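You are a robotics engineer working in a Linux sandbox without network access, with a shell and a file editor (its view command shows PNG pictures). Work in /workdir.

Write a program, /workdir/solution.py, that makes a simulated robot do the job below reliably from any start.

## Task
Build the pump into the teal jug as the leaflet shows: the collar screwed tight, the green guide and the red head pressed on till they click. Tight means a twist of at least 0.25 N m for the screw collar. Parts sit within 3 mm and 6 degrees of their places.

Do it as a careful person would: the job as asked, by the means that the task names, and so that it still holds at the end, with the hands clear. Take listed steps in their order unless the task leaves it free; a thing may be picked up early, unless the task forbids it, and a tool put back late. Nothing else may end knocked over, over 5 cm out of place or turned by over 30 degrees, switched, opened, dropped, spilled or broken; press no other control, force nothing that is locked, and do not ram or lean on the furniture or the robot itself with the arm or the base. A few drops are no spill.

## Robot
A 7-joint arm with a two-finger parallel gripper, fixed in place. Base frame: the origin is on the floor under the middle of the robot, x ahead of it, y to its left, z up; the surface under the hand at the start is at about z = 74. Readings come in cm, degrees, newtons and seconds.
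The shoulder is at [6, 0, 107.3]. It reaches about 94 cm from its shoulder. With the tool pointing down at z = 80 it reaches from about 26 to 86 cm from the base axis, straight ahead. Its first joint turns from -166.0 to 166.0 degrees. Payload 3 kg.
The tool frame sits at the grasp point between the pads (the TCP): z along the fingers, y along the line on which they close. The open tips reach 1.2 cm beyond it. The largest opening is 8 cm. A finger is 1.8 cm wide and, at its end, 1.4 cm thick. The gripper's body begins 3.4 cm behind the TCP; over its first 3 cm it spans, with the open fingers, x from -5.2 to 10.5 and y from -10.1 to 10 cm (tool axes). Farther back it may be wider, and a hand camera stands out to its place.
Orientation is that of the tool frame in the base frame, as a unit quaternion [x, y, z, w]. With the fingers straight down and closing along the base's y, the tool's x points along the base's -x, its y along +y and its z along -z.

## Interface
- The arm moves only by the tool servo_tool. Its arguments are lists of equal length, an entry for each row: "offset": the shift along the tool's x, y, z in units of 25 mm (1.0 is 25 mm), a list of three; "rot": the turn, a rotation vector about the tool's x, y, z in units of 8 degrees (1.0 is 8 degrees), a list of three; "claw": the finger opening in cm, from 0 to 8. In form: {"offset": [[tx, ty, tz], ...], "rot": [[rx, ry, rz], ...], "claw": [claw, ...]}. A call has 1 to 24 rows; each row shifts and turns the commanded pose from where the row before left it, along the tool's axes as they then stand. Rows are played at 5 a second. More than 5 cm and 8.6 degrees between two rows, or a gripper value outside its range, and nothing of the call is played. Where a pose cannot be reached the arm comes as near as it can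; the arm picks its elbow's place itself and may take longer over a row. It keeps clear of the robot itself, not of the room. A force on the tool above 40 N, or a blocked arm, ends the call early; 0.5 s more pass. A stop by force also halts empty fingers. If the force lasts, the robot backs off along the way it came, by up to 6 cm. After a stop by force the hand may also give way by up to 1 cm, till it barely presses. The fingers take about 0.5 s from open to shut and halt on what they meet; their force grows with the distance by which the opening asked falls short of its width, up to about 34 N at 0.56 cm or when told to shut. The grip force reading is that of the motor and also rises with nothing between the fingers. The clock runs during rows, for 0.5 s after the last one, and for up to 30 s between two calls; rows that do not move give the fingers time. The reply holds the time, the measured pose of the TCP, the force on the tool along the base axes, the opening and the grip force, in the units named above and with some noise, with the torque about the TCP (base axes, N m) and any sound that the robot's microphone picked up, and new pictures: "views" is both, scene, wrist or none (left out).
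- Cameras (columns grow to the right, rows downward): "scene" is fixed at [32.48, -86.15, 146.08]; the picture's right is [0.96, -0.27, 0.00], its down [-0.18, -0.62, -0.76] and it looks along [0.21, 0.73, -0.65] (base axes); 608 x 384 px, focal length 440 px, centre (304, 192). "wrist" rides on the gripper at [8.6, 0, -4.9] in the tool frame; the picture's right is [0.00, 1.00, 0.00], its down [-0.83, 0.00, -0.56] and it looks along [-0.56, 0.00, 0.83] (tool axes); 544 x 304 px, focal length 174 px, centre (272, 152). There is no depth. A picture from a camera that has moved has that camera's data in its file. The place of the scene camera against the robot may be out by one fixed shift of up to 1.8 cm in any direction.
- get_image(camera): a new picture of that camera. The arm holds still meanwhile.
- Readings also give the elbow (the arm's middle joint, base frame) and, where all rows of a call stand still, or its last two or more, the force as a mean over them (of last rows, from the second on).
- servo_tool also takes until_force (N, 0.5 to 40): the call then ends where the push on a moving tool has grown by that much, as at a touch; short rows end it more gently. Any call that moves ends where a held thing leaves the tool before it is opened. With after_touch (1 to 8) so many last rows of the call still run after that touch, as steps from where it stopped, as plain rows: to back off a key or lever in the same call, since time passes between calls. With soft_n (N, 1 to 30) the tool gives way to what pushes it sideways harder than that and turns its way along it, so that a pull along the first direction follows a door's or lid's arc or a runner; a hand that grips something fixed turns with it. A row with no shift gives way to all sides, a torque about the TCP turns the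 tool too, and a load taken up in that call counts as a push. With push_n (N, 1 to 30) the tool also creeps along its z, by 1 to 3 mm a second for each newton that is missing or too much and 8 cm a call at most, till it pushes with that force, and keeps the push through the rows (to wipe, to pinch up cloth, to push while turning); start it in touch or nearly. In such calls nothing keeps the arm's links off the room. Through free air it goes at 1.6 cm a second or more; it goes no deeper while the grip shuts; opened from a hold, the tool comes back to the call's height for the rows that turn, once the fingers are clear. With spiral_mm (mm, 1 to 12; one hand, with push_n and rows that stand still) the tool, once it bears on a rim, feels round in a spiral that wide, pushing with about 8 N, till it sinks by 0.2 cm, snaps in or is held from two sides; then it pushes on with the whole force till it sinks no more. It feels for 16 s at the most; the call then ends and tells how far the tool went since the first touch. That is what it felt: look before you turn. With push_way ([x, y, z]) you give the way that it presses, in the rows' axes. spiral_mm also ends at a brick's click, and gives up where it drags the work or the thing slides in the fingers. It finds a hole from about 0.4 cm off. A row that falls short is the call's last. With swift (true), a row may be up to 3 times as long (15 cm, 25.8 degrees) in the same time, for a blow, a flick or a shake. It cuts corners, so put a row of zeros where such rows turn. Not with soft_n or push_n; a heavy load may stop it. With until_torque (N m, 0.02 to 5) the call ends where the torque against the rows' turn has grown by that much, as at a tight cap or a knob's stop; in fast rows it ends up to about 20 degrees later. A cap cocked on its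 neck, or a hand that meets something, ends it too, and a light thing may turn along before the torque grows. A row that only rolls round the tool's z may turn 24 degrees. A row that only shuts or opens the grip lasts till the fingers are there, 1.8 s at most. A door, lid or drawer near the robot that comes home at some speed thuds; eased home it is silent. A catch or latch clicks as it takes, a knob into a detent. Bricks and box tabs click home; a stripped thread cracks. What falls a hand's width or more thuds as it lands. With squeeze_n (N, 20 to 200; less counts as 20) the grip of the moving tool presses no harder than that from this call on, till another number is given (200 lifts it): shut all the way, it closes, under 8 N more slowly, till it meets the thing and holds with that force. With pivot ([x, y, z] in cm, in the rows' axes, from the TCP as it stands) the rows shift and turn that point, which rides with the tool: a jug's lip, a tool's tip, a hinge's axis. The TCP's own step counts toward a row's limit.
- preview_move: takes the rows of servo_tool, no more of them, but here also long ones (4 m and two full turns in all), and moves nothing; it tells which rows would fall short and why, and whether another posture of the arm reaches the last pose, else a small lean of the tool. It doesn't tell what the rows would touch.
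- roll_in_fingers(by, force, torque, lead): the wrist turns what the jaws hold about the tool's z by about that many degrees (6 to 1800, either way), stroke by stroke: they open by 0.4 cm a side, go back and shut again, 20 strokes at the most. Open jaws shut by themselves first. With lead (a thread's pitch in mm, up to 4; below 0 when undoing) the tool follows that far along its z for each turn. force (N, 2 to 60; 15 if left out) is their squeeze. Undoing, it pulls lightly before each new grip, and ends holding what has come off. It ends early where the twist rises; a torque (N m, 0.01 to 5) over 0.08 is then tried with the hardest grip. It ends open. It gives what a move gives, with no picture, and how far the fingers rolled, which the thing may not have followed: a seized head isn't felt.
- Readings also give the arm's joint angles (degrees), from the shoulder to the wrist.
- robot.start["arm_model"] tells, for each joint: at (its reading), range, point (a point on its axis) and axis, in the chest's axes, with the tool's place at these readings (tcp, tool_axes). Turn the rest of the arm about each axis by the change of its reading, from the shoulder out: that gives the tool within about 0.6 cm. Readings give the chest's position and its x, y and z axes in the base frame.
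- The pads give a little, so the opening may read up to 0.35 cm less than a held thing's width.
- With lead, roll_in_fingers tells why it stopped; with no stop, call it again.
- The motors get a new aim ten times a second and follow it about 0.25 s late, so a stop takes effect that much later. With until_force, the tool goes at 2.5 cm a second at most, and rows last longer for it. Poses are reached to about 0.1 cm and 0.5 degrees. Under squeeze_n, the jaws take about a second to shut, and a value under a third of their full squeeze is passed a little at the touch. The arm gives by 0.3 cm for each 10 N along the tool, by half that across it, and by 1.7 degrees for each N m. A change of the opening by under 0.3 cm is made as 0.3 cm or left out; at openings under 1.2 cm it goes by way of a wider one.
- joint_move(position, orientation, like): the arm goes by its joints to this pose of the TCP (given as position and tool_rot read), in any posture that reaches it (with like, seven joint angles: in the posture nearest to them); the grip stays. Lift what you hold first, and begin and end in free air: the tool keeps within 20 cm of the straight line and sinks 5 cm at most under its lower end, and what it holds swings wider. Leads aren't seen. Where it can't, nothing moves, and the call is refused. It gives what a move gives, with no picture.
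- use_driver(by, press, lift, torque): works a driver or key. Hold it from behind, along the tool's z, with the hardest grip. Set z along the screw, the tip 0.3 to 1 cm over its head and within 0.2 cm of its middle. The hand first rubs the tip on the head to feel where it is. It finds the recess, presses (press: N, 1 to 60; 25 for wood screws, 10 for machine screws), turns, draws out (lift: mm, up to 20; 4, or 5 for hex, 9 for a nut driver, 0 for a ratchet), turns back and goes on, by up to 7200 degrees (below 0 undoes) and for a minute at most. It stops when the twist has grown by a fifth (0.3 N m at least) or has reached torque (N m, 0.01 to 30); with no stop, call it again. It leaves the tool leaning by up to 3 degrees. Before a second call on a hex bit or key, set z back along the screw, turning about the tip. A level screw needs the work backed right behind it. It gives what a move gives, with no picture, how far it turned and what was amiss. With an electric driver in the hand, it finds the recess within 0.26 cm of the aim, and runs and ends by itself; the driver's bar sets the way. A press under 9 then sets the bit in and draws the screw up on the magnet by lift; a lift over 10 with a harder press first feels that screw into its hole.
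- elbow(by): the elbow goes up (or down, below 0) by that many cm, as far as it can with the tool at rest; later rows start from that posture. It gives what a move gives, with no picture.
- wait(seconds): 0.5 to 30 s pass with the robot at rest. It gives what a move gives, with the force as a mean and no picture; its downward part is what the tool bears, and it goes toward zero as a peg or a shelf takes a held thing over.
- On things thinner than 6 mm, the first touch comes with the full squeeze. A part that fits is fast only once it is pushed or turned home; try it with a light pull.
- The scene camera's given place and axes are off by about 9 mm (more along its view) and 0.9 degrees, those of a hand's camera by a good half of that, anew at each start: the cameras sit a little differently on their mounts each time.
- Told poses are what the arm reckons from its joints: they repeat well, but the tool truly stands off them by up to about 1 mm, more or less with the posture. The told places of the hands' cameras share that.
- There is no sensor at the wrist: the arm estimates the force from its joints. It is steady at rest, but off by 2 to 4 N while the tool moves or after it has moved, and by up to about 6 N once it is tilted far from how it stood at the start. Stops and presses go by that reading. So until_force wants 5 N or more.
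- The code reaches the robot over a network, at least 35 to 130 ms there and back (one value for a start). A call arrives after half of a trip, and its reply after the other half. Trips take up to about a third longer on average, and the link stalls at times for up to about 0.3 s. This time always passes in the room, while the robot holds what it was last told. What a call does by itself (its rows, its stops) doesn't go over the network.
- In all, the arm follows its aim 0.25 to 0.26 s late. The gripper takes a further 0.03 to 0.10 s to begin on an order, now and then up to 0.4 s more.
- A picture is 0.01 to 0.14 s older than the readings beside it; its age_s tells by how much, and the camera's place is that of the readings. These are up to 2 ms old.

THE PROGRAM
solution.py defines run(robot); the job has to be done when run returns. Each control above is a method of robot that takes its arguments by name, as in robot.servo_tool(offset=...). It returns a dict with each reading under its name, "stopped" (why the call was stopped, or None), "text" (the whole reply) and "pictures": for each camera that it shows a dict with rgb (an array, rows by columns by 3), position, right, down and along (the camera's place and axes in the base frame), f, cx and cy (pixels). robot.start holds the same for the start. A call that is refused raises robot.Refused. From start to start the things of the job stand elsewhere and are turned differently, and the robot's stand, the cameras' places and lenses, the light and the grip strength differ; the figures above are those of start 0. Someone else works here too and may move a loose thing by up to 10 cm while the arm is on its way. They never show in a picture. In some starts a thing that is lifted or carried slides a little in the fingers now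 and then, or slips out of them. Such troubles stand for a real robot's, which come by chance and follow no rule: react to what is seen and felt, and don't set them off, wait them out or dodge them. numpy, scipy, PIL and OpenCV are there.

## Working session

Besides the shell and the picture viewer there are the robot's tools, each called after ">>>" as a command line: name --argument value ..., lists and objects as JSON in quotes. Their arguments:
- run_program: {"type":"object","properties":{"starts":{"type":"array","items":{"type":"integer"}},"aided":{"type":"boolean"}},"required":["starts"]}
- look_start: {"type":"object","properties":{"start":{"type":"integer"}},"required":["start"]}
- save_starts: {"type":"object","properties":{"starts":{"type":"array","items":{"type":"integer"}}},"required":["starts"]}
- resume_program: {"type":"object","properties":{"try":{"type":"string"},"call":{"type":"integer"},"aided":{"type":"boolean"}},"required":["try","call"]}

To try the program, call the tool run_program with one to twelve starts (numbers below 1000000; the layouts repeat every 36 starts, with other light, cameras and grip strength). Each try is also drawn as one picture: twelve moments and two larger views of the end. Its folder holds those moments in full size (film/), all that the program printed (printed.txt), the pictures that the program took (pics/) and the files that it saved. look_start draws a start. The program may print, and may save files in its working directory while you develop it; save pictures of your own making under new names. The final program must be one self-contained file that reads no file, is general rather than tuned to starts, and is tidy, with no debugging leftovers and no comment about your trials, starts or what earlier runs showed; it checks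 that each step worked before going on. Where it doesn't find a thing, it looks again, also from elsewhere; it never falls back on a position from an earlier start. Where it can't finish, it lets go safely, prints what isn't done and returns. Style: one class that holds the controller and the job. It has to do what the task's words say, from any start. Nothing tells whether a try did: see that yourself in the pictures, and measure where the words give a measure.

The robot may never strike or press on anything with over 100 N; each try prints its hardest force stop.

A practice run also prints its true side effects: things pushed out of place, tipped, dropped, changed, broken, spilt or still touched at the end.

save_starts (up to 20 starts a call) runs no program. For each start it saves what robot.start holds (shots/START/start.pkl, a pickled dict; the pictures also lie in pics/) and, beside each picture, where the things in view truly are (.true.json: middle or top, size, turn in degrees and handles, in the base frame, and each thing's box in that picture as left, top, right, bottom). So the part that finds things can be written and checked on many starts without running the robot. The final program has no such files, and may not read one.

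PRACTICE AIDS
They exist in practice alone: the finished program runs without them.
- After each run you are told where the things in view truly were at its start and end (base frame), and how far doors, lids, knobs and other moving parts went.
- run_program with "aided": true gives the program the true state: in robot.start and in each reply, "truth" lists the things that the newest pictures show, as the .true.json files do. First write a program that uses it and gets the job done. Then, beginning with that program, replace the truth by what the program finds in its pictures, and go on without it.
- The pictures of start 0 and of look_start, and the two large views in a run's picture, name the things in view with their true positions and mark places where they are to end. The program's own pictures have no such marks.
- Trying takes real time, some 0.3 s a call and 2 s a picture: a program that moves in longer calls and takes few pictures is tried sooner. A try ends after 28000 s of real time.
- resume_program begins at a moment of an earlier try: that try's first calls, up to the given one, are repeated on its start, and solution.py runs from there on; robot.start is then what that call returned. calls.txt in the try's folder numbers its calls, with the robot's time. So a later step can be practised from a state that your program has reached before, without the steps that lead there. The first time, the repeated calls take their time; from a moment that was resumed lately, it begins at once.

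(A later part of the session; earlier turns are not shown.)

```bash
cd /workdir; cat src/d_see.py src/e_plan.py
```

```text
    # ---------------------------------------------------------------- pictures

    def picture(self, data, camera="wrist"):
        """A picture with its maps, the camera's place and the tool's pose."""
        rgb = np.asarray(data["rgb"], np.float32)
        axes = Rotation.from_matrix(np.stack([data["right"], data["down"], data["along"]], 1)).as_matrix()
        position = place(self.pose, CAMERA_IN_TOOL) if camera == "wrist" else np.array(data["position"], float)
        picture = SimpleNamespace(rgb=rgb, maps=evidence_maps(rgb, self.greys.setdefault(camera, table_grey(rgb))),
                                  told=(position, axes), tool=self.pose, opening=self.opening,
                                  f=data["f"], centre=np.array([data["cx"], data["cy"]]) - 0.5)
        self.remount([picture], self.mount if camera == "wrist" else np.zeros(6))
        picture.clear = uncovered(picture, finger_clouds(picture) if camera == "wrist" else [])
        return picture

    def remount(self, pictures, mount):
        for picture in pictures:
            picture.camera = compose(picture.told, (mount[:3], turn(mount[3:], 1)))

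    def snap(self, camera="wrist"):
        return self.picture(self.robot.get_image(camera=camera)["pictures"][camera], camera)

    def view(self, target, distance, heading, slant=0.0, apart=0.0):
        """Looks at a point from about that distance and slant, `apart` from a heading; gives one picture or none."""
        slants = np.arange(-24, 66, 8) + slant % 8
        options = grid(heading + np.arange(-165, 181, 15), slants, distance + np.array([0, 4, 9]))
        axes = tool_axes(options[:, 0], options[:, 1] - 26)
        rays = axes @ unit(np.array([-0.44, 0, 0.9]))
        positions = target - rays * options[:, 2:] - axes @ CAMERA_IN_TOOL
        balls = self.tool_balls()
        gaps = np.minimum(self.clearance(balls, positions, axes), self.height(balls, positions, axes))
        sight = target - rays[:, None] * np.arange(1.5, distance, 1.0)[:, None]
        free = (gaps > 2.2) & (self.fixture_distance(sight).min(1) > 0.3)
        costs = (np.abs(np.abs(options[:, 0] - heading) - apart) / 24 + np.abs(options[:, 1] - slant) / 12
                 + (options[:, 2] - distance) / 3
                 + np.abs(wrap(options[:, 0] - heading_of(target - self.shoulder) - 45)) / 200)
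        for i, joints in self.reachable(positions, axes, np.where(free, costs, np.inf)):
            if self.accessible((positions[i], axes[i]), joints):
                self.travel((positions[i], axes[i]), joints)
                self.move(rest=1)
                return [self.snap()]
        return []

    # ---------------------------------------------------------------- finding the fixtures

    def support(self, pictures, marks, poses, softness):
        """How well the pictures show a fixture at each of some poses.

        `marks` lists the name of a map, points in the fixture's frame, and the weight of that map at them.
        """
        total = 0
        for picture in pictures:
            for name, points, weight in marks:
                key = (name, softness)
                if key not in picture.maps:
                    picture.maps[key] = (blur(picture.maps[name], softness) - 0.5) * picture.clear
                pixels = project(picture, poses[0][:, None] + points @ np.swapaxes(poses[1], 1, 2))
                total = total + weight * sample(picture.maps[key], pixels).mean(1)
        return total / len(pictures)

    def locate(self, pictures, marks, guesses, calibrate=False):
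        """Pose of a fixture, improved from the best of some guesses (x, y, heading), and its support."""
        def poses(rows):
            return np.column_stack([rows[:, :2], np.full(len(rows), TABLE_Z)]), turn(UP, rows[:, 2])

        def misfit(values, softness):
            if calibrate:
                self.mount[:3] = values[3:]
                self.remount(pictures, self.mount)
            return -self.support(pictures, marks, poses(values[None]), softness)[0]

        values = guesses[self.support(pictures, marks, poses(guesses), 3).argmax()]
        values = np.append(values, self.mount[:3] if calibrate else [])
        for softness in (3, 1.5):
            steps = np.diag([0.3, 0.3, 1, 0.1, 0.1, 0.1][:len(values)]) * softness
            values = minimize(misfit, values, (softness,), "Nelder-Mead", options={
                "initial_simplex": np.vstack([values, values + steps]), "xatol": 0.02, "fatol": 1e-3}).x
        return on_table(*values[:3]), -misfit(values, 1.5)

    def locate_bench(self, pictures):
        """Finds the jug and its holders anywhere in the first picture; gives the support for them."""
        picture = pictures[0]
        _, _, sizes, centres = cv2.connectedComponentsWithStats(np.uint8(picture.maps["jug"] * picture.clear > 0.5))
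        pixels = centres[1 + np.argsort(-sizes[1:, cv2.CC_STAT_AREA])[:4]]
        rays = np.column_stack([(pixels - picture.centre) / picture.f, np.ones(len(pixels))]) @ picture.camera[1].T
        spots = picture.camera[0] + rays * (TABLE_Z + 7.5 - picture.camera[0][2]) / rays[:, 2:]
        if len(spots) == 0:
            return 0
        nearby = grid([-1.5, 0, 1.5], [-1.5, 0, 1.5], np.arange(-180, 180, 4))
        guesses = np.vstack([nearby + spot * [1, 1, 0] for spot in spots])
        self.bench, support = self.locate(pictures, BENCH_MARKS, guesses)
        return support

    def locate_leaflet(self, pictures):
        guesses = grid(np.arange(6, 28, 1.0), np.arange(-16, 17, 2.0), np.arange(-24, 25, 4.0))
        guesses[:, :2] = place(self.bench, guesses * [1, 1, 0])[:, :2]
        guesses[:, 2] += heading_of(self.bench[1][:, 0])
        self.leaflet, support = self.locate(pictures, LEAFLET_MARKS, guesses)
        return support

    # ---------------------------------------------------------------- finding the parts

    def open_ground(self, picture, name):
        """Mask of the pixels in which a loose part could not be mistaken for something else that is known."""
        screws = [(x - 0.3, x + 0.3, y - 0.3, y + 0.3, 0.6) for x, y in SCREWS]
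        boxes = STAND + [(-JUG_HALF, JUG_HALF, -JUG_HALF, JUG_HALF, JUG_SHOULDER - 1)]
        boxes += screws if name in ("ball", "spring") else CRADLE
        clouds = [place(self.bench, box_points(*box)) for box in boxes]
        clouds.append(place(self.leaflet, grid(np.linspace(0, 1, 9), np.linspace(-1, 1, 9))[:, [0, 1, 0]] * LEAFLET))
        clouds.append(place(self.bench, grid([TABLE_EDGE_X - 60, TABLE_EDGE_X - 9, TABLE_EDGE_X], np.arange(-90, 91, 5), [0])))
        clouds += [place(pose, part_points(other)) for other, pose in self.parts.items()
                   if other in self.seated or (other != name and name not in HUES)]
        return uncovered(picture, clouds) * picture.clear

    def likeness(self, name, views, pose, shifts):
        """How well a part's silhouette fits the evidence in some views, for each shift of a pose."""
        agreement, seen, wanted = 0, 0, 0
        for picture, layers in views:
            points, _, outward, silhouette = outline(name, local(pose, picture.camera[0]))
            pairs = points[silhouette] + np.multiply.outer([-0.22, 0.3], outward[silhouette])
            inside, outside = sample(layers, project(picture, place(pose, pairs)[:, None] + shifts[:, None]))
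            weight = np.minimum(inside[..., 1], outside[..., 1])
            agreement = agreement + ((inside[..., 0] - outside[..., 0]) * weight).mean(1)
            seen = seen + weight.mean(1)
        return agreement / (seen + 0.25)

    def match(self, name, views, spot):
        """The resting pose near a spot that fits colours and edges best, and a mark for it."""
        def shifted(axes, spot, reach, step):
            pose = resting_pose(name, axes, self.ground(spot))
            shifts = grid(*[np.arange(-reach, reach + step / 2, step)] * 2, [0])
            scores = self.likeness(name, views, pose, shifts)
            return scores.max(), axes, spot + shifts[scores.argmax()]

        def score(entry):
            return entry[0]

        found, reach = [], max(1.3, middle_of(name)[2] * 0.7)
        for rank, (tilt, spin) in enumerate(RESTS[name]):
            turnable = tilt % 180 > 0 or name == "head"
            count = (48 if name in ("head", "barrel", "piston") else 24) if turnable else 1
            tries = [shifted(turn(UP, heading) @ turn(EYE[1], tilt) @ turn(UP, spin), spot, reach, 0.3)
                     for heading in np.arange(count) * 360 / count]
            best = int(np.argmax([entry[0] for entry in tries]))
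            for _, axes, near in [tries[best], tries[best - count // 2]] if turnable else tries:
                likeness, axes, near = max((shifted(turn(UP, change) @ axes, near, 0.4, 0.1)
                                            for change in ((-8, -4, 0, 4, 8) if turnable else [0])), key=score)
                if likeness > max(0.12, 0.7 * max(map(score, found), default=0) - 0.4):
                    pose, share = self.refine(name, resting_pose(name, axes, self.ground(near)), [p for p, _ in views])
                    found.append((0.5 * likeness + share + 0.08 * (rank == 0), pose, likeness, share))
        return max(found, key=score, default=(0, None, 0, 0))

    def refine(self, name, pose, pictures):
        """Pose of a resting part by the edges in some pictures, and the share of its outline that lies on edges."""
        return self.track(name, [pose], pictures, resting_freedom(pose))

    def find(self, name, pictures, around=None):
        """Looks for a loose part in some pictures, all over the table or around a point; notes its pose if found."""
        xs, ys = np.arange(TABLE_EDGE_X + 1, WALL_X - 2, 0.5), np.arange(-52, 58, 0.5)
        spots = self.ground(place(self.bench, grid(xs, ys, [0])))
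        wanted = self.fixture_distance(spots + UP) > 0.3
        if around is not None:
            wanted &= np.linalg.norm((spots - around)[:, :2], axis=1) < 13
        for lead, spot in self.false_leads:
            wanted &= (lead != name) | (np.linalg.norm((spots - spot)[:, :2], axis=1) > 1.5)
        views, sums = [], 0
        for picture in pictures:
            mask = self.open_ground(picture, name)
            views.append((picture, np.dstack([picture.maps[name], mask])))
            nearness = np.minimum(1, 28 / np.linalg.norm(spots - picture.camera[0], axis=1, keepdims=True)) ** 2
            sums = sums + nearness * sample(np.dstack([picture.maps[name] * mask, mask]), project(picture, spots + 0.7 * UP))
        votes = blur((sums[:, 0] / (sums[:, 1] + 0.3) * wanted).reshape(len(xs), len(ys)), 1 if name == "ball" else 1.8)
        peaks = np.flatnonzero((votes == maximum_filter(votes, 11)) & (votes > max(0.06, 0.5 * votes.max())))
        best = (0, None, 0, 0)
        for spot in spots[peaks[np.argsort(-votes.ravel()[peaks])[:3]]]:
            around = spot + part_points("seal")
            worth = [sample(layers[..., 1], project(picture, around)).mean() / np.linalg.norm(spot - picture.camera[0])
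                     for picture, layers in views]
            chosen = [views[i] for i in np.argsort(worth)[::-1][:3] if worth[i] > 0]
            best = max(best, self.match(name, chosen, spot), key=lambda entry: entry[0])
        self.last_find = best
        if best[0] > 0.6:
            self.parts[name] = best[1]
        return best[0] > 0.6

    def track(self, name, starts, pictures, freedom, basis=EYE):
        """The best fit of a part from several starting poses, the first being the likeliest, and its share."""
        fits = [self.fit({name: pose}, pictures, {name: freedom}, basis) for pose in starts]
        best = np.argmax([shares[name] + 0.05 * (index == 0) for index, (_, shares) in enumerate(fits)])
        return fits[best][0][name], fits[best][1][name]

    def edge_terms(self, name, pose, picture, reach):
        """Gaps in pixels between a part's outline and the edges in a picture, and how they change.

        The changes are by a shift and turn of the part (six columns) and of the camera (six more).
        """
        points, tangents = outline(name, local(pose, picture.camera[0]))[:2]
        points, tangents = place(pose, points), tangents @ pose[1].T
        pixels = project(picture, points)
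        sight = points + np.arange(0.3, 14, 0.35)[:, None, None] * unit(picture.camera[0] - points)
        keep = sample(picture.clear, pixels) > 0.99
        if keep.any():
            keep[keep] = self.distance(sight[:, keep], skip=name).min(0) > 0
        if keep.sum() < 4:
            return np.empty(0), np.empty((0, 12)), 0
        points, pixels = points[keep], pixels[keep]
        normals = unit(project(picture, points + 0.01 * tangents[keep]) - pixels)[:, ::-1] * [1, -1]
        gaps, strengths = nearest_edges(picture.rgb, pixels, normals, reach)
        q = local(picture.camera, points)
        slope = np.column_stack([normals, -(normals * q[:, :2]).sum(1) / q[:, 2]]) * picture.f / q[:, 2:]
        in_room = slope @ picture.camera[1].T
        changes = np.hstack([in_room, np.radians(np.cross(points - place(pose, middle_of(name)), in_room)),
                             -slope, -np.radians(np.cross(q, slope))])
        clear = strengths > 7
        return gaps[clear], changes[clear], len(gaps)

    def fit(self, poses, pictures, freedom, basis=EYE, calibrate=False, reaches=(4, 3, 2, 2, 1.5)):
        """Improves the poses of parts, and if asked the camera's mount, by the edges in some pictures.

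        `freedom` gives for each part the shifts and turns that are to be expected along the axes `basis`.
        Gives the poses and the share of each outline that lies on an edge.
        """
        poses, frame = dict(poses), np.kron(np.eye(2), basis)
        spread = np.concatenate([freedom[name] for name in poses] + [MOUNT_SPREAD if calibrate else [1e-6] * 6])
        total, shares = np.zeros(len(spread)), {}
        for reach in reaches:
            gaps, rows = [], []
            for i, name in enumerate(poses):
                gap, changes, counts = zip(*[self.edge_terms(name, poses[name], p, reach) for p in pictures])
                gap, changes = np.concatenate(gap), np.vstack(changes)
                shares[name] = np.sum(np.abs(gap) < 0.8) / (sum(counts) + 5)
                row = np.zeros((len(gap), len(spread)))
                row[:, 6 * i:6 * i + 6], row[:, -6:] = changes[:, :6] @ frame, changes[:, 6:]
                gaps.append(gap)
                rows.append(row)
            gaps, rows, step = np.concatenate(gaps), np.vstack(rows), 0 * total
            for width in (reach, reach / 2, reach / 3, reach / 4, reach / 4):
                weighted = rows.T / (1 + ((gaps - rows @ step) / width) ** 2)
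                step = np.linalg.solve(weighted @ rows + np.diag(spread ** -2), weighted @ gaps - total / spread ** 2)
            total += step
            for name, change in zip(poses, step.reshape(-1, 6) @ frame.T):
                axes = turn(change[3:], 1) @ poses[name][1]
                poses[name] = (place(poses[name], middle_of(name)) + change[:3] - axes @ middle_of(name), axes)
            if calibrate:
                self.mount += step[-6:]
                self.remount(pictures, self.mount)
        return poses, shares

    # ---------------------------------------------------------------- planning

    def hand_gaps(self, opening, positions, axes, skip=None):
        """For each tool pose, the room that fingers and hand have to spare; below zero they come too near."""
        fingers = finger_balls(opening + 0 * positions[:, 0])
        over_table = self.height(fingers, positions, axes) - 0.08
        gaps = np.minimum(over_table * np.where(over_table > 0, 10, 2), self.height(HAND, positions, axes) - 0.3)
        for balls, margin in ((fingers, 0.1), (np.broadcast_to(HAND, (len(axes),) + HAND.shape), 0.35)):
            rows = gaps > -1.5
            if rows.any():
                room = self.clearance(balls[rows], positions[rows], axes[rows], skip) - margin
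                gaps[rows] = np.minimum(gaps[rows], room)
        return gaps

    def own_gaps(self, name, opening, positions, axes):
        """For each tool pose, the gap between a loose part and the fingers or the hand that are to take it."""
        return np.min([(part_distance(name, local(self.parts[name], carried(balls, positions, axes))) - balls[..., 3]).min(1)
                       for balls in (finger_balls(opening), HAND + [0, 0, 0, 0.2])], 0)

    def is_lying(self, name):
        return name != "ball" and abs(self.parts[name][1][2, 2]) < 0.9

    def direct_grasp(self, name):
        """The best level grasp with which a loose part can go straight into the pump, if there is one."""
        step, pose = STEPS[name], self.parts[name]
        headings = heading_of(pose[1][:, 2]) + np.array([0, 180]) if self.is_lying(name) else np.arange(-180, 180, 10)
        useless = set()
        for slack, shifts in ((1.3, [0]), (0.8, [0, -0.4, 0.4])):
            heading, pitch, choice, low, ahead = grid(headings, np.arange(-45, 35, 5), range(len(step.stations)),
                                                      [0.3, 0.55, 0.75], shifts).T
            axes, stations = tool_axes(heading, pitch), np.take(step.stations, choice.astype(int))
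            pad = 0.3 * UP - low[:, None] * axes[:, 2] + ahead[:, None] * np.cross(axes[:, 2], EYE[1])
            contacts = place(pose, np.outer(stations, UP))
            positions = contacts - np.einsum("nij,nj->ni", axes, pad)
            fits = (np.abs(pad[:, 0]) < 0.6) & (pad[:, 2] < 0.9)
            fits[fits] = self.own_gaps(name, step.width + 0.3, positions[fits], axes[fits]) > 0
            gaps = np.full(len(axes), -1.0)
            gaps[fits] = self.hand_gaps(step.width + slack, positions[fits], axes[fits], name)
            axis = pose[1][:, 2] @ axes
            lean = np.degrees(np.arctan2(-axis[:, 0], -axis[:, 2]))
            eyes = positions + HOVER * UP + axes @ CAMERA_IN_TOOL
            sight = contacts + (eyes - contacts) * np.linspace(0.1, 0.9, 9)[:, None, None]
            costs = (np.abs(lean - step.lean) / 12 + choice + low + 3 * np.abs(ahead) + 4 * ramp(gaps, 1.2, 0)
                     + 3 * (self.fixture_distance(sight).min(0) < 0.3)
                     + np.abs(wrap(heading - heading_of(pose[0] - self.shoulder) - 30)) / 150)
            if name == "head":
                costs += 3 * np.abs(axes[:, :, 1] @ pose[1][:, 0])
            for i, joints in self.reachable(positions, axes, np.where(gaps > 0, costs, np.inf)):
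                tool, kind = (positions[i], axes[i]), (round(lean[i]), choice[i], low[i], heading[i] * (name == "head"))
                grip = gripped(name, relative(tool, pose), stations[i])
                if kind in useless or not self.seating(name, grip):
                    useless.add(kind)
                elif self.accessible(tool, joints):
                    return Grasp(tool, joints, step.width + slack, step.width, stations[i])
        return None

    def judge_grasps(self, name, rows, laying_costs):
        """Tool poses, postures, openings, room to spare and costs for rows of the values that `any_grasp` varies."""
        side, skew, pitch, roll, station, pad_x, pad_z, aside, slack = rows.T
        pose, width = self.parts[name], width_at(name, station)
        heading = heading_of(pose[1][:, 2]) + 180 * np.round(side) if self.is_lying(name) else 360 * side
        level, axes = tool_axes(heading, pitch), tool_axes(heading + skew, pitch, roll)
        contacts, pad = place(pose, np.outer(station, UP)), np.column_stack([pad_x, aside, pad_z])
        positions = contacts - np.einsum("nij,nj->ni", axes, pad)
        opening = np.minimum(width + slack + 2 * np.abs(aside), 8)
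        shut = self.own_gaps(name, width + 0.3, contacts - np.einsum("nij,nj->ni", level, pad * [1, 0, 1]), level)
        room = np.min([self.hand_gaps(opening, positions, axes, name), 5 * shut,
                       self.clearance(finger_balls(width), positions, axes, name)]
                      + [2 * self.own_gaps(name, opening, positions + rise * UP, axes) - 0.3 for rise in (0, 0.6)], 0)
        joints, near = np.zeros((len(rows), 7)), room >= min(np.median(room), -0.3)
        joints[near], missed = self.solve(positions[near], axes[near])
        room[near] = np.minimum(room[near], self.arm_clearance(joints[near]) - 0.7) - 2 * missed - 0.5 * (missed > 0)
        axis = pose[1][:, 2] @ level
        costs = (np.abs(roll) / 25 + np.abs(skew) / 15 + np.abs(aside) / 1.5 + np.abs(pad_x) + 3 * ramp(pad_z, 0.6, 1)
                 + np.abs(station - STEPS[name].stations[0]) / 8 + strain(joints) / 3
                 + np.interp(np.arctan2(-axis[:, 0], -axis[:, 2]), *laying_costs)
                 - 10 * np.minimum(room, 0.4) - 20 * np.minimum(room, 0) + 100 * ~near)
        return positions, axes, joints, opening, room, costs

    def any_grasp(self, name):
        """A grasp that gets a part out of a tight spot, leaning or drawing it between the jaws if need be."""
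        stations = (0.8, 12.8) if name == "barrel" else STEPS[name].stations
        low, high = np.transpose([(0, 1), np.multiply((-25, 25), self.is_lying(name)), (-60, 40), (-35, 35),
                                  (min(stations), max(stations)), (-0.55, 0.55), (-0.3, 0.9), (-3, 3), (0.5, 2)])
        leans = np.arange(-180, 181, 6.0)
        grips = [(0.6 * UP - STEPS[name].stations[0] * axes[2], axes.T) for axes in tool_axes(0, leans)]
        laying_costs = (np.radians(leans), [self.laying(name, grip)[0] * (name != "ball") for grip in grips])
        random = np.random.default_rng(len(self.false_leads))
        rows = random.uniform(low, high, (3000, len(low)))
        rows[::2, [1, 7]] *= 0.1
        costs = self.judge_grasps(name, rows, laying_costs)[-1]
        for count, spread in zip(np.geomspace(200, 8, 24).astype(int), np.geomspace(0.2, 0.01, 24)):
            parents, brood = rows[np.argsort(costs)[:count], None], max(4, 400 // count)
            changes = random.normal(0, spread, (count, brood, len(low))) * (high - low)
            changes *= random.random(changes.shape) < 0.6
            broods = np.clip(parents + changes * (np.arange(brood) > 0)[:, None], low, high)
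            costs = self.judge_grasps(name, np.vstack(broods), laying_costs)[-1].reshape(count, brood)
            rows, costs = broods[np.arange(count), costs.argmin(1)], costs.min(1)
        positions, axes, joints, openings, room, costs = self.judge_grasps(name, rows, laying_costs)
        self.last_any = (rows[costs.argmin()], room[costs.argmin()])
        for i in np.argsort(costs):
            if room[i] > -0.05 and self.accessible((positions[i], axes[i]), joints[i]):
                return Grasp((positions[i], axes[i]), joints[i], openings[i], width_at(name, rows[i, 4]), rows[i, 4])
        return None

    def release_height(self, name, grip):
        """How far down into the pump the hand can take a part."""
        fingers = finger_balls(STEPS[name].width)
        return max(STEPS[name].seat, STEPS[name].rim + 0.12 - (local(grip, fingers[:, :3])[:, 2] - fingers[:, 3]).min())

    def seating(self, name, grip):
        """The axes that a part so gripped is to have over the jug, and the arm's posture there; None if it can't."""
        step, release = STEPS[name], self.release_height(name, grip)
        if release > step.engaged:
            return None
        spins = [heading_of(self.parts["neck"][1][:, 0]) + SPOUT_HEADING] if name == "head" else np.arange(0, 360, 10)
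        upright = turn(UP, np.array(spins))
        axes = upright @ grip[1].T
        positions = self.parts["neck"][0] + release * UP - axes @ grip[0]
        gaps = self.hand_gaps(open_width(name), positions, axes)
        costs = np.linalg.norm(turn_between(self.pose[1], axes), axis=1) / 100 + 3 * ramp(gaps, 1.0, 0)
        costs += np.abs(wrap(heading_of(axes[:, :, 1]) - heading_of(positions - self.shoulder) - 135)) / 80
        for i, joints in self.reachable(positions, axes, np.where(gaps > 0, costs, np.inf)):
            line = positions[i] + np.outer(step.mouth + np.array([1.5, 6]) - release, UP)
            joints, missed = self.solve(line, axes[[i, i]], np.array([joints, joints]))
            if not missed.any():
                return upright[i], joints[0]
        return None

    def laying(self, name, grip):
        """The best way to put down a part so gripped: its cost, the hand's pitch and the height to let go from."""
        pitches = np.arange(-70, 50, 2.0)
        axes = tool_axes(0, pitches)
        lowest = (place(grip, part_points(name)) @ axes[:, 2].T).min(0)
        positions = self.bench[0] - np.outer(lowest, UP)
        drops = np.max([0.4 - self.height(HAND, positions, axes), 0 * pitches + 0.05,
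                        0.1 - self.height(finger_balls(STEPS[name].width), positions, axes)], 0)
        misses = np.abs(tilt_of(axes @ grip[1])[:, None] - [tilt for tilt, _ in RESTS[name]])
        costs = (misses / 4 + 30 * (misses > 14) + 10 * np.arange(len(RESTS[name]))).min(1) + 2.5 * drops
        best = np.where(drops < 2.5, costs, np.inf).argmin()
        return costs[best], pitches[best], drops[best]

    def laying_pose(self, name, grip):
        """Tool pose and posture that put a part down on a free spot nearby, where it is easy to grip."""
        _, pitch, drop = self.laying(name, grip)
        spots = place(self.bench, grid(np.arange(-26, 10, 3), np.arange(-36, 42, 3), [0]))
        room = np.min([self.distance(spots + UP, name), self.distance(spots + 9 * UP, name) - 2], 0)
        costs = np.linalg.norm(spots - self.pose[0], axis=1) / 12 + 10 * ramp(room, 12, 4)
        costs += 10 * ramp(np.abs(np.linalg.norm((spots - self.shoulder)[:, :2], axis=1) - 54), 6, 16) ** 2
        spot, heading = grid(np.argsort(costs)[:12], np.arange(-180, 180, 15)).T
        spot, axes = spot.astype(int), tool_axes(heading, pitch)
        offset = resting_pose(name, tool_axes(0, pitch) @ grip[1], drop * UP)[0] - tool_axes(0, pitch) @ grip[0]
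        positions = spots[spot] + turn(UP, heading) @ offset
        gaps = self.hand_gaps(open_width(name), positions, axes, name)
        costs = costs[spot] + 4 * ramp(gaps, 0.2, 0)
        costs += np.abs(wrap(heading - heading_of(positions - self.shoulder) - 45)) / 60
        for i, joints in self.reachable(positions, axes, np.where(gaps > -0.1, costs, np.inf)):
            if self.accessible((positions[i], axes[i]), joints):
                return (positions[i], axes[i]), joints
        raise Stuck(f"there is no room to put the {name} down")
```

```bash
cd /workdir; cat src/f_job.py; cat dev/dbg.py; cat dev/t.sh dev/tp.py dev/rp.py; cat solution.py
```

```text
    # ---------------------------------------------------------------- looking round

    def tour(self, spots):
        """Pictures of spots of the bench from above."""
        ahead = heading_of(self.bench[1][:, 0])
        return [picture for x, y, heading in spots
                for picture in self.view(place(self.bench, [x, y, 0]), 25, ahead + heading, 5)]

    def close_ups(self, target, distance, slant):
        """Two pictures of a point from headings a quarter turn apart."""
        return [picture for apart in (0, 90)
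                for picture in self.view(target, distance, heading_of(self.pose[1][:, 1]) - 90, slant, apart)]

    def find_bench(self):
        """Finds the jug, its holders and the leaflet: first with the scene camera, then from above."""
        for side in (0, 1, -1):
            if side:
                self.move(np.array([36, 25 * side, 116.0]))
            scene = self.snap("scene")
            if self.locate_bench([scene]) < 0.2:
                continue
            from_afar = self.bench
            self.leaflet = compose(self.bench, (np.array([8.0, 0, 0]), EYE))
            overview = self.view(place(self.bench, [-5, 8, 12]), 24, heading_of(self.bench[1][:, 0]), 20)
            if overview and self.locate_bench(overview) > 0.4:
                scene.camera = compose(self.bench, relative(from_afar, scene.camera))
                self.locate_leaflet([scene] + overview)
                return overview
        raise Stuck("the jug is nowhere to be seen")

    def survey(self):
        """Finds the fixtures and the loose parts, and how the wrist camera sits on its mount."""
        pictures = self.find_bench() + self.tour(NEAR_SPOTS)
        guess = np.append(self.bench[0][:2], heading_of(self.bench[1][:, 0]))
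        self.bench = self.locate(pictures, BENCH_MARKS, guess[None], calibrate=True)[0]
        self.locate_leaflet(pictures)
        self.parts["neck"] = self.bench
        self.calibrate(pictures)
        neck = self.bench[0] + NECK_TOP * UP
        self.pump_pictures = self.view(neck, 13, guess[2] + 180, 5) + self.close_ups(neck, 13, 50)
        self.calibrate(pictures + self.pump_pictures)
        for spots in ([], FAR_SPOTS):
            missing = [name for name in RESTS if name not in self.parts]
            pictures += self.tour(spots if missing else [])
            for name in missing:
                self.find(name, pictures)
        self.calibrate(pictures + self.pump_pictures)

    def calibrate(self, pictures):
        """Fits the camera's mount together with the neck and the parts that have clear edges."""
        self.remount(pictures, self.mount)
        poses = {name: pose for name, pose in self.parts.items() if name not in ("ball", "spring")}
        freedom = {name: resting_freedom(pose) for name, pose in poses.items()}
        freedom["neck"] = [0.2, 0.2, 0.03, 0.001, 0.001, 0.001]
        self.parts.update(self.fit(poses, pictures, freedom, calibrate=True, reaches=(4, 3, 3, 2, 2, 1.5))[0])
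        self.bench = self.parts["neck"]

    def spot_of(self, name):
        return place(self.parts[name], middle_of(name))

    def has_moved(self, name, pictures):
        """Whether some pictures show the place of a loose part without it."""
        pictures = [p for p in pictures if self.edge_terms(name, self.parts[name], p, 2)[2] > 15]
        if not pictures:
            return False
        pose, share = self.refine(name, self.parts[name], pictures)
        return share < 0.35 or np.linalg.norm(place(pose, middle_of(name)) - self.spot_of(name)) > 0.5

    def examine(self, name):
        """Measures a loose part from close by, after a search if it isn't where it was; gives the pictures."""
        for spots in ([], NEAR_SPOTS, FAR_SPOTS, NEAR_SPOTS):
            overview = self.tour(spots)
            for _ in range(3):
                if name not in self.parts and not (overview and self.find(name, overview)):
                    break
                spot = self.spot_of(name)
                pictures = self.close_ups(spot, 17, 20)
                if not (pictures and self.find(name, pictures, spot)):
                    self.false_leads.append((name, spot))
                    del self.parts[name]
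                elif np.linalg.norm(self.spot_of(name) - spot) < 3:
                    for other in set(self.parts) - {name, *self.seated}:
                        if np.linalg.norm(self.spot_of(other) - spot) < 20 and self.has_moved(other, pictures):
                            self.find(other, pictures, self.spot_of(other))
                    return pictures
        raise Stuck(f"the {name} is nowhere to be seen")

    # ---------------------------------------------------------------- handling

    def measure_grip(self, slides, freedom):
        """Measures how the held part sits in the fingers, down which it may have slid; gives the picture."""
        picture, pose = self.snap(), compose(self.pose, self.grip)
        starts = [(pose[0] - slide * UP, pose[1]) for slide in slides]
        pose, share = self.track(self.held, starts, [picture], freedom, turn(UP, heading_of(self.pose[1][:, 1]) - 90))
        if share > 0.3:
            self.grip = relative(self.pose, pose)
        return picture

    def pick(self, name, planner):
        """Takes up a loose part with the grasp that a planner gives; False if it gives none."""
        for _ in range(4):
            pictures = self.examine(name)
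            grasp, spot = planner(name), self.spot_of(name)
            if not grasp:
                return False
            self.move(claw=grasp.opening)
            hover, joints = self.above(grasp.pose, grasp.joints, grasp.pose[0][2] + HOVER) or (None, None)
            if hover is None:
                raise Mishap(f"there is no way down to the {name}")
            self.travel((hover, grasp.pose[1]), joints)
            self.move(hover, grasp.pose[1], rest=1)
            pictures.append(self.snap())
            if self.has_moved(name, pictures[-1:]):
                continue
            self.parts[name] = self.refine(name, self.parts[name], pictures)[0]
            position = grasp.pose[0] + (self.spot_of(name) - spot) * [1, 1, 0]
            self.move(position, step=0.5, rest=1, until_force=10)
            if np.linalg.norm(self.pose[0] - position) < 0.3:
                self.move(claw=0, squeeze_n=STEPS[name].squeeze, rest=4)
                if -0.4 < self.opening - grasp.width < 0.2:
                    self.held, self.held_width, self.clicked = name, self.opening, False
                    self.grip = gripped(name, relative(self.pose, self.parts.pop(name)), grasp.station)
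                    self.measure_grip([0], [0.15, 0.05, 0.02, 0.2, 0.2, 3])
                    self.move(hover, step=1.5)
                    return True
            self.move(claw=grasp.opening, rest=2)
            self.move(hover, step=1.5)
        raise Mishap(f"the fingers don't get hold of the {name}")

    def let_go(self):
        """Takes the load off the hand, opens it and lifts it clear."""
        self.move(self.pose[0])
        name, self.held = self.held, None
        self.parts[name] = compose(self.pose, self.grip)
        self.move(claw=open_width(name), rest=3)
        self.move(self.aim[0] + HOVER * UP, step=1.5)

    def set_down(self):
        """Puts the held part on a free spot of the table."""
        name = self.held
        pose, joints = self.laying_pose(name, self.grip)
        self.travel((pose[0] + 2 * UP, pose[1]), joints)
        self.move(*pose, step=0.3, until_force=8)
        self.let_go()
        self.parts[name] = resting_pose(name, self.parts[name][1], self.ground(self.spot_of(name)))

    def fetch(self, name):
        """Takes up a part so that it can go into the pump, putting it down elsewhere first if need be."""
        for _ in range(3):
            if self.pick(name, self.direct_grasp):
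                return
            if not self.pick(name, self.any_grasp):
                break
            self.set_down()
        raise Stuck(f"there is no way to grip the {name}")

    # ---------------------------------------------------------------- building

    def on_axis(self, base, height):
        """The point at a height over the table that lies under or over the top of a part of the pump."""
        return np.append(place(self.parts[base], 2 * middle_of(base))[:2], self.bench[0][2] + height)

    def holding(self, upright, spot):
        """The tool's pose that gives the held part those axes, with its lower end at a spot."""
        axes = upright @ self.grip[1].T
        return spot - axes @ self.grip[0], axes

    def load_height(self):
        return compose(self.pose, self.grip)[0][2] - self.bench[0][2]

    def insert(self, name):
        """Carries the held part over the pump, lowers it in and lets go."""
        step, seating = STEPS[name], self.seating(name, self.grip)
        if not seating:
            raise Mishap(f"the {name} can't go in as it is held")
        upright, joints = seating
        self.travel(self.holding(upright, self.on_axis(step.base, step.mouth + 1.5)), joints)
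        for _ in range(3):
            self.move(*self.holding(upright, self.on_axis(step.base, step.mouth + 1.5)), rest=1)
            picture = self.measure_grip([0, 0.3, 0.6, 1.0], [0.05, 0.05, 0.2, 0.2, 1.5, 1.5])
            picture.clear *= uncovered(picture, [place(compose(self.pose, self.grip), part_points(name))])
            self.follow(step.base, self.pump_pictures + [picture], [0.1, 0.1, 0.02, 0.3, 0.3, 0.01])
            release = self.release_height(name, self.grip)
            if release > step.engaged:
                break
            self.settle(self.holding(upright, self.on_axis(step.base, step.mouth + 0.8)))
            for base, height in ((step.base, step.mouth - 1.2), ("barrel" if name == "guide" else step.base, release)):
                if not self.move(*self.holding(upright, self.on_axis(base, max(height, release))), step=0.25, rest=1,
                                 until_force=step.push):
                    break
            if self.load_height() > step.engaged + 0.1 and name not in ("barrel", "ball"):
                self.move(self.pose[0] + 0.1 * UP)
                self.push(max(step.push, 10), spiral_mm=3)
            if self.load_height() < step.engaged + 0.1:
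                self.let_go()
                self.seated.append(name)
                return
            self.move(self.aim[0] + (step.mouth + 1.5 - self.load_height()) * UP, step=1)
        raise Mishap(f"the {name} doesn't go in")

    def press_home(self, name):
        """Presses a part down with the fingertips; tells whether it is at its seat."""
        step = STEPS[name]
        self.parts[name] = (self.on_axis("neck", step.seat), self.parts[name][1])
        home = self.on_axis("barrel" if name in ("piston", "guide") else step.base, step.seat + 2 * middle_of(name)[2] + 1.2)
        axes = tool_axes(np.arange(0, 360, 15), np.zeros(24))
        positions = np.tile(home + 4 * UP, (24, 1))
        self.move(claw=step.tips)
        for index, joints in self.reachable(positions, axes, np.linalg.norm(turn_between(self.pose[1], axes), axis=1)):
            self.travel((positions[index], axes[index]), joints)
            self.move(home - 0.3 * UP, step=0.3, until_force=8)
            excess = self.push(30)[0][2] - home[2]
            self.move(positions[index], step=1.5)
            return excess < 0.25
        raise Mishap(f"the fingers can't get on top of the {name}")

    def stroke_range(self):
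        """The widest run of headings, clockwise, over which the leaning hand can turn the collar."""
        headings = np.arange(360, -361, -5.0)
        axes = tool_axes(headings, 0 * headings + STEPS["collar"].lean)
        positions = self.on_axis("barrel", COLLAR_HOME + 1.55) - axes @ COLLAR_GRIP
        joints, missed = self.solve(positions, axes)
        good = (missed == 0) & (self.arm_clearance(joints) > 1.5) & (self.hand_gaps(6, positions, axes, "collar") > 0)
        joined = good[1:] & good[:-1] & (np.abs(np.diff(joints, axis=0)).max(1) < 12)
        runs = np.split(np.arange(len(headings)), np.flatnonzero(~joined) + 1)
        run = max(runs, key=len)[1:-1][:45]
        if len(run) < 8:
            raise Stuck("there is no room to turn the collar")
        return headings[run[0]], 5.0 * (len(run) - 1), joints[run[0]]

    def orbit(self, angle, rate, **options):
        """Turns the hand about the collar's axis, clockwise for an angle below zero; gives the angle that it went."""
        count, before = int(np.ceil(abs(angle) / rate)), heading_of(self.pose[1][:, 1])
        self.play(np.zeros((count, 3)), np.tile(self.pose[1][2] * angle / count, (count, 1)),
                  pivot=COLLAR_GRIP.tolist(), **options)
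        return angle / 2 + wrap(heading_of(self.pose[1][:, 1]) - before - angle / 2)

    def twist(self):
        """The mean torque about the vertical over a few readings."""
        readings = []
        for _ in range(5):
            self.read(self.robot.wait(seconds=0.5))
            readings.append(self.reply["moment"][2])
        return np.mean(readings)

    def screw_collar(self):
        """Turns the collar down stroke by stroke; tells whether it ends tight."""
        start, span, joints = self.stroke_range()
        axes = tool_axes(start, STEPS["collar"].lean)
        height = self.parts["collar"][0][2] - self.bench[0][2]
        self.move(claw=6)
        self.travel((self.on_axis("barrel", height + 1.55 + HOVER) - axes @ COLLAR_GRIP, axes), joints)
        for _ in range(int(1800 / span) + 3):
            self.move(self.on_axis("barrel", height + 1.55) - axes @ COLLAR_GRIP, axes, step=1, rest=1)
            self.move(claw=0, squeeze_n=32, rest=4)
            if abs(self.opening - STEPS["collar"].width + 0.1) > 0.3:
                break
            left, twist = span, 0.0
            while left > 15 and twist < 1.4 * TIGHT:
                went = self.orbit(-min(left - 10, 70), 7, push_n=7, push_way=(-axes[2]).tolist(), until_torque=0.5)
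                left -= max(-went, 3)
                height = place(self.pose, COLLAR_GRIP)[2] - self.bench[0][2] - 1.55
                if height < COLLAR_HOME + 0.25 and (self.reply["stopped"] or left <= 15):
                    self.orbit(-5, 1.5)
                    left, twist = left - 5, self.twist()
            self.move(claw=6, rest=3)
            height = max(height, COLLAR_HOME)
            self.parts["collar"] = (self.on_axis("barrel", height), EYE)
            if twist > 1.4 * TIGHT and twist - self.twist() > 1.4 * TIGHT:
                self.move(self.pose[0] + HOVER * UP)
                return True
            self.aim = self.pose
            self.move(self.on_axis("barrel", height + 1.65) - self.pose[1] @ COLLAR_GRIP)
            self.orbit((start + 90 - heading_of(self.pose[1][:, 1]) + 20) % 360 - 20, 8)
        self.move(claw=6, rest=3)
        self.move(self.pose[0] + HOVER * UP)
        return False

    def follow(self, name, pictures, freedom):
        """Improves the pose of a part of the pump where some pictures show it clearly."""
        pose, share = self.track(name, [self.parts[name]], pictures, freedom)
        if share > 0.4:
            self.parts[name] = pose

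    def inspect(self, name):
        """Measures the top of the pump; gives the height of a part over its seat, or None if it isn't there."""
        step = STEPS[name]
        seat = COLLAR_HOME if name == "collar" else step.seat
        home = self.on_axis("barrel" if name == "guide" else step.base, seat)
        axes = turn(UP, heading_of(self.parts["neck"][1][:, 0]) + SPOUT_HEADING)
        self.parts[name] = (home, axes)
        if name in ("ball", "spring"):
            pictures = self.view(self.on_axis("barrel", step.mouth), 13, heading_of(self.pose[1][:, 1]) - 90)
            shifts, freedom = [0 * UP], [0.2, 0.2, 0.02, 0.3, 0.3, 0.01]
        else:
            pictures = self.pump_pictures = self.close_ups(home + 1.8 * middle_of(name), 14, 40)
            shifts = np.vstack([np.outer([0, 0.35, 0.7, 1.1, 1.6], UP), grid([-0.15, 0.15], [-0.15, 0.15], [0])])
            freedom = [0.2, 0.2, 0.2, 2, 2, 4]
        pose, share = self.track(name, [(home + shift, axes) for shift in shifts], pictures, freedom)
        if share < 0.35:
            del self.parts[name]
            return None
        self.parts[name] = pose
        for other in ("barrel", "piston"):
            if other in self.seated[:-1]:
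                self.follow(other, self.pump_pictures, [0.15, 0.15, 0.02, 1.5, 1.5, 0.01])
        return self.spot_of(name)[2] - home[2] - middle_of(name)[2]

    def install(self, name):
        """One step of the leaflet, tried again where it doesn't work."""
        step = STEPS[name]
        for _ in range(5):
            try:
                if self.held:
                    self.set_down()
                if name not in self.seated:
                    self.fetch(name)
                    self.insert(name)
                done = self.screw_collar() if name == "collar" else step.tips is None or self.press_home(name)
                excess = self.inspect(name)
                if excess is None:
                    self.seated.remove(name)
                    raise Mishap(f"the {name} isn't in the pump")
                if not done or excess > 0.25:
                    raise Mishap(f"the {name} isn't home")
                return
            except Mishap as mishap:
                print(f"{mishap}; trying again")
        raise Stuck(f"the {name} doesn't get into its place")

    def build(self):
        """The whole job."""
        done = []
        try:
            self.survey()
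            for name in STEPS:
                self.install(name)
                done.append(name)
            print("the pump is built")
        except (Stuck, Mishap) as trouble:
            print(f"{trouble}; not done: {', '.join(name for name in STEPS if name not in done)}")


def run(robot):
    PumpBuilder(robot).build()
"""dev wrapper: logs calls and prints diagnostics to trace.txt"""
import sys,time,pickle,traceback,io
from pump import *
import pump
from rec import Rec
np.set_printoptions(precision=2,suppress=True,linewidth=220)
NAMES=dict(seal='neck seal',piston='pump piston',guide='stem guide',ring='dose ring',head='pump head',collar='screw collar',barrel='pump barrel',spring='pump spring',ball='valve ball',neck='teal quart jug')
class Dbg(PumpBuilder):
    def log(s,*a): s.out.write('%4d '%s.robot.n+' '.join(('%.2f'%x if isinstance(x,(float,np.floating)) else str(x)) for x in a)+'\n'); s.out.flush()
    def truth(s,name):
        for n,k,o in reversed(s.robot.log):
            if n=='get_image':
                for t in o.get('truth') or []:
                    if t['name']==NAMES[name]: return t
                return None
    def terr(s,name,pose):
        t=s.truth(name)
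        if not t: return ''
        c=place(pose,middle_of(name)+([2.05,0,0] if name=='head' else [0,0,0]))
        if name=='neck': c=place(pose,[0,0,7])
        return 'err %s tilt %.1f/%s'%(c-t['centre'],tilt_of(pose[1]),t['tilt'])+(' yaw %.1f'%wrap(heading_of(pose[1][:,0])-t['yaw']-(90 if name=='neck' else 0)) if name in('head','neck') else '')
    def read(s,reply):
        super().read(reply)
        if hasattr(s,'out'):
            extra=[l for l in reply['text'].split('\n') if not any(l.startswith(k) for k in('t:','position','tool_rot','wrist_force','moment','opening','grip_force','joint ang','elbow','chest','truth','joints allow','mean force','stops so far'))]
            if extra: s.log('   |',' | '.join(extra)[:200],'z %.2f'%(s.pose[0][2]-74),'F',np.array(reply['wrist_force']))
    def find(s,name,pictures,around=None):
        r=super().find(name,pictures,around); b=s.last_find
        s.log('find',name,len(pictures),r,'%.2f=%.2f+%.2f'%(b[0],b[2],b[3]),(local(s.bench,s.spot_of(name)),s.terr(name,s.parts[name])) if r else ''); return r
    def track(s,name,starts,pictures,freedom,basis=EYE):
        r=super().track(name,starts,pictures,freedom,basis); who=sys._getframe(1).f_code.co_name
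        if who=='refine': who=sys._getframe(2).f_code.co_name
        if who!='match':
            d=place(r[0],middle_of(name))-place(starts[0],middle_of(name))
            s.log('  fit',who,name,len(pictures),'share',r[1],'d',d@basis,turn_between(starts[0][1],r[0][1])@basis,s.terr(name,r[0]))
        return r
    def snap(s,camera='wrist'):
        p=super().snap(camera); p.n=s.robot.n; return p
    def state(s): return {k:v for k,v in s.__dict__.items() if k not in('robot','out','states','reply','pump_pictures','last_find')}
def wrap_method(name,show=lambda s,r,*a:r):
    f=getattr(PumpBuilder,name)
    def g(s,*a,**k):
        t=time.process_time(); s.states.append((s.robot.n,name,pickle.dumps(s.state())))
        r=f(s,*a,**k); s.log(name,*[x for x in a if isinstance(x,(str,int,float))],'->',show(s,r,*a),'(%.1fs)'%(time.process_time()-t)); return r
    setattr(Dbg,name,g)
gs=lambda s,r,*a: r and 'kind %s cost %.1f op %.1f h %.0f'%(np.array(r.kind),r.cost,r.opening,heading_of(r.pose[1][:,1])-90)
for n in 'install insert set_down screw_collar inspect press_home twist'.split(): wrap_method(n)
wrap_method('pick',lambda s,r,*a:(r,s.opening))
wrap_method('direct_grasp',gs); wrap_method('staging_grasp',gs)
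wrap_method('locate_bench'); wrap_method('locate_leaflet'); wrap_method('stroke_range')
wrap_method('calibrate',lambda s,r,*a:'%s z %.2f %s'%(s.mount,s.bench[0][2],s.terr('neck',s.bench)))
wrap_method('push',lambda s,r,*a:'%s'%(r[0]-s.bench[0]))
wrap_method('let_go',lambda s,r,*a:'%s'%(s.parts[list(s.parts)[-1]][0]-s.bench[0]))
wrap_method('orbit',lambda s,r,*a:'%.0f %s M %s'%(r,place(s.pose,COLLAR_GRIP)-s.bench[0],s.reply['moment']))
def make(robot):
    r=Rec(robot); b=Dbg(r); b.out=open('trace.txt','w'); b.states=[]; return r,b
def finish(r,b):
    pickle.dump(b.states,open('states.pkl','wb')); r.save(); print('calls',r.n)
def run(robot):
    r,b=make(robot)
    try: b.build()
    except Exception: print(traceback.format_exc()[-700:])
    finish(r,b)
# t.sh RUN [grep -v pattern]
f=$(ls -d /workdir/runs/$1* | tail -1)/trace.txt
awk -v a=${2:-0} -v b=${3:-99999} '$1>=a && $1<=b' $f | grep -v "${4:-has_moved\|locate\|follow\|fit pick\|-> None}" | sed 's/the force on the tool changed.*got/FORCE/; s/; the commanded pose is now the measured one//; s/ ([0-9.]*s)$//; s/np.float64//g; s/  */ /g' | cut -c1-170
from tv import *
import copy
def state(s):
    st=survey(s)[0]; b=PumpBuilder(SimpleNamespace(start=st)); b.bench,b.leaflet,b.mount,b.parts=pickle.load(open('st/%d.pkl'%s,'rb'))
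    if s in(14,24,25): t=alltruth(s)['valve ball']; b.parts['ball']=(np.array(t['centre'])-.62*UP,EYE)
    return b
if __name__=='__main__':
  for s in (range(*map(int,sys.argv[1:])) if ',' not in sys.argv[1] else eval(sys.argv[1])):
    b=state(s); out=[]; t0=time.time(); start=dict(b.parts)
    for n in STEPS:
        g=b.direct_grasp(n)
        if not g:
            now=b.parts; b.parts=dict(start); t1=time.time(); g=b.any_grasp(n); b.parts=now
            out.append('%s %s room %.2f %s'%(n,'ok' if g else 'NONE',b.last_any[1],b.last_any[0].round(1))+' %.0fs'%(time.time()-t1))
        b.parts[n]=(b.bench[0]+UP*(COLLAR_HOME if n=='collar' else STEPS[n].seat),EYE); b.seated.append(n)
    print(s,'\n   '.join(out),flush=True)
"""offline access to a run"""
import glob
from dbg import *
from vis import *
class Run:
    def __init__(s,tag):
        s.d=sorted(glob.glob('/workdir/runs/%s*'%tag))[-1]; s.start,s.log=pickle.load(open(s.d+'/log.pkl','rb')); s.states=pickle.load(open(s.d+'/states.pkl','rb'))
        s.off=s.start.get('offset',0)
    def reply(s,n): return next((o for _,k,o in s.log[:n-s.off][::-1] if isinstance(o,dict) and 'position' in o),s.start)
    def at(s,n,name=None):
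        """builder in the last saved state at or before call n"""
        b=PumpBuilder(SimpleNamespace(start=s.start)); m,nm,st=[x for x in s.states if x[0]<=n and name in(None,x[1])][-1]; b.__dict__.update(pickle.loads(st)); b.read(s.reply(n)); b.aim=b.pose; return b
    def pic(s,b,n):
        keep=b.reply; b.read(s.reply(n)); p=b.picture(s.log[n-1-s.off][2]['pictures']['wrist']); p.n=n; b.read(keep); return p
    def shots(s,lo=0,hi=1e9): return [i+1+s.off for i,(n,k,o) in enumerate(s.log) if n=='get_image' and k['camera']=='wrist' and lo<=i+1+s.off<=hi]
    def truth(s,n,name): return next((t for t in s.log[n-1-s.off][2].get('truth') or [] if t['name']==NAMES[name]),None)
    def calls(s,lo,hi):
        for i in range(lo,hi+1):
            n,k,o=s.log[i-1-s.off]
            if isinstance(o,dict) and 'position' in o: print(i,n,len(k.get('claw',[])),{a:v for a,v in k.items() if a in('until_force','push_n','spiral_mm','squeeze_n')},np.array(o['position']),'F',np.array(o.get('mean force',o['wrist_force'])),'op',o['opening'],o.get('heard') or '',(o['stopped'] or '')[:40])
            else: print(i,n,'' if isinstance(o,dict) else o)
import sys
sys.path.insert(0,'/workdir/dev')
from dbg import run
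```

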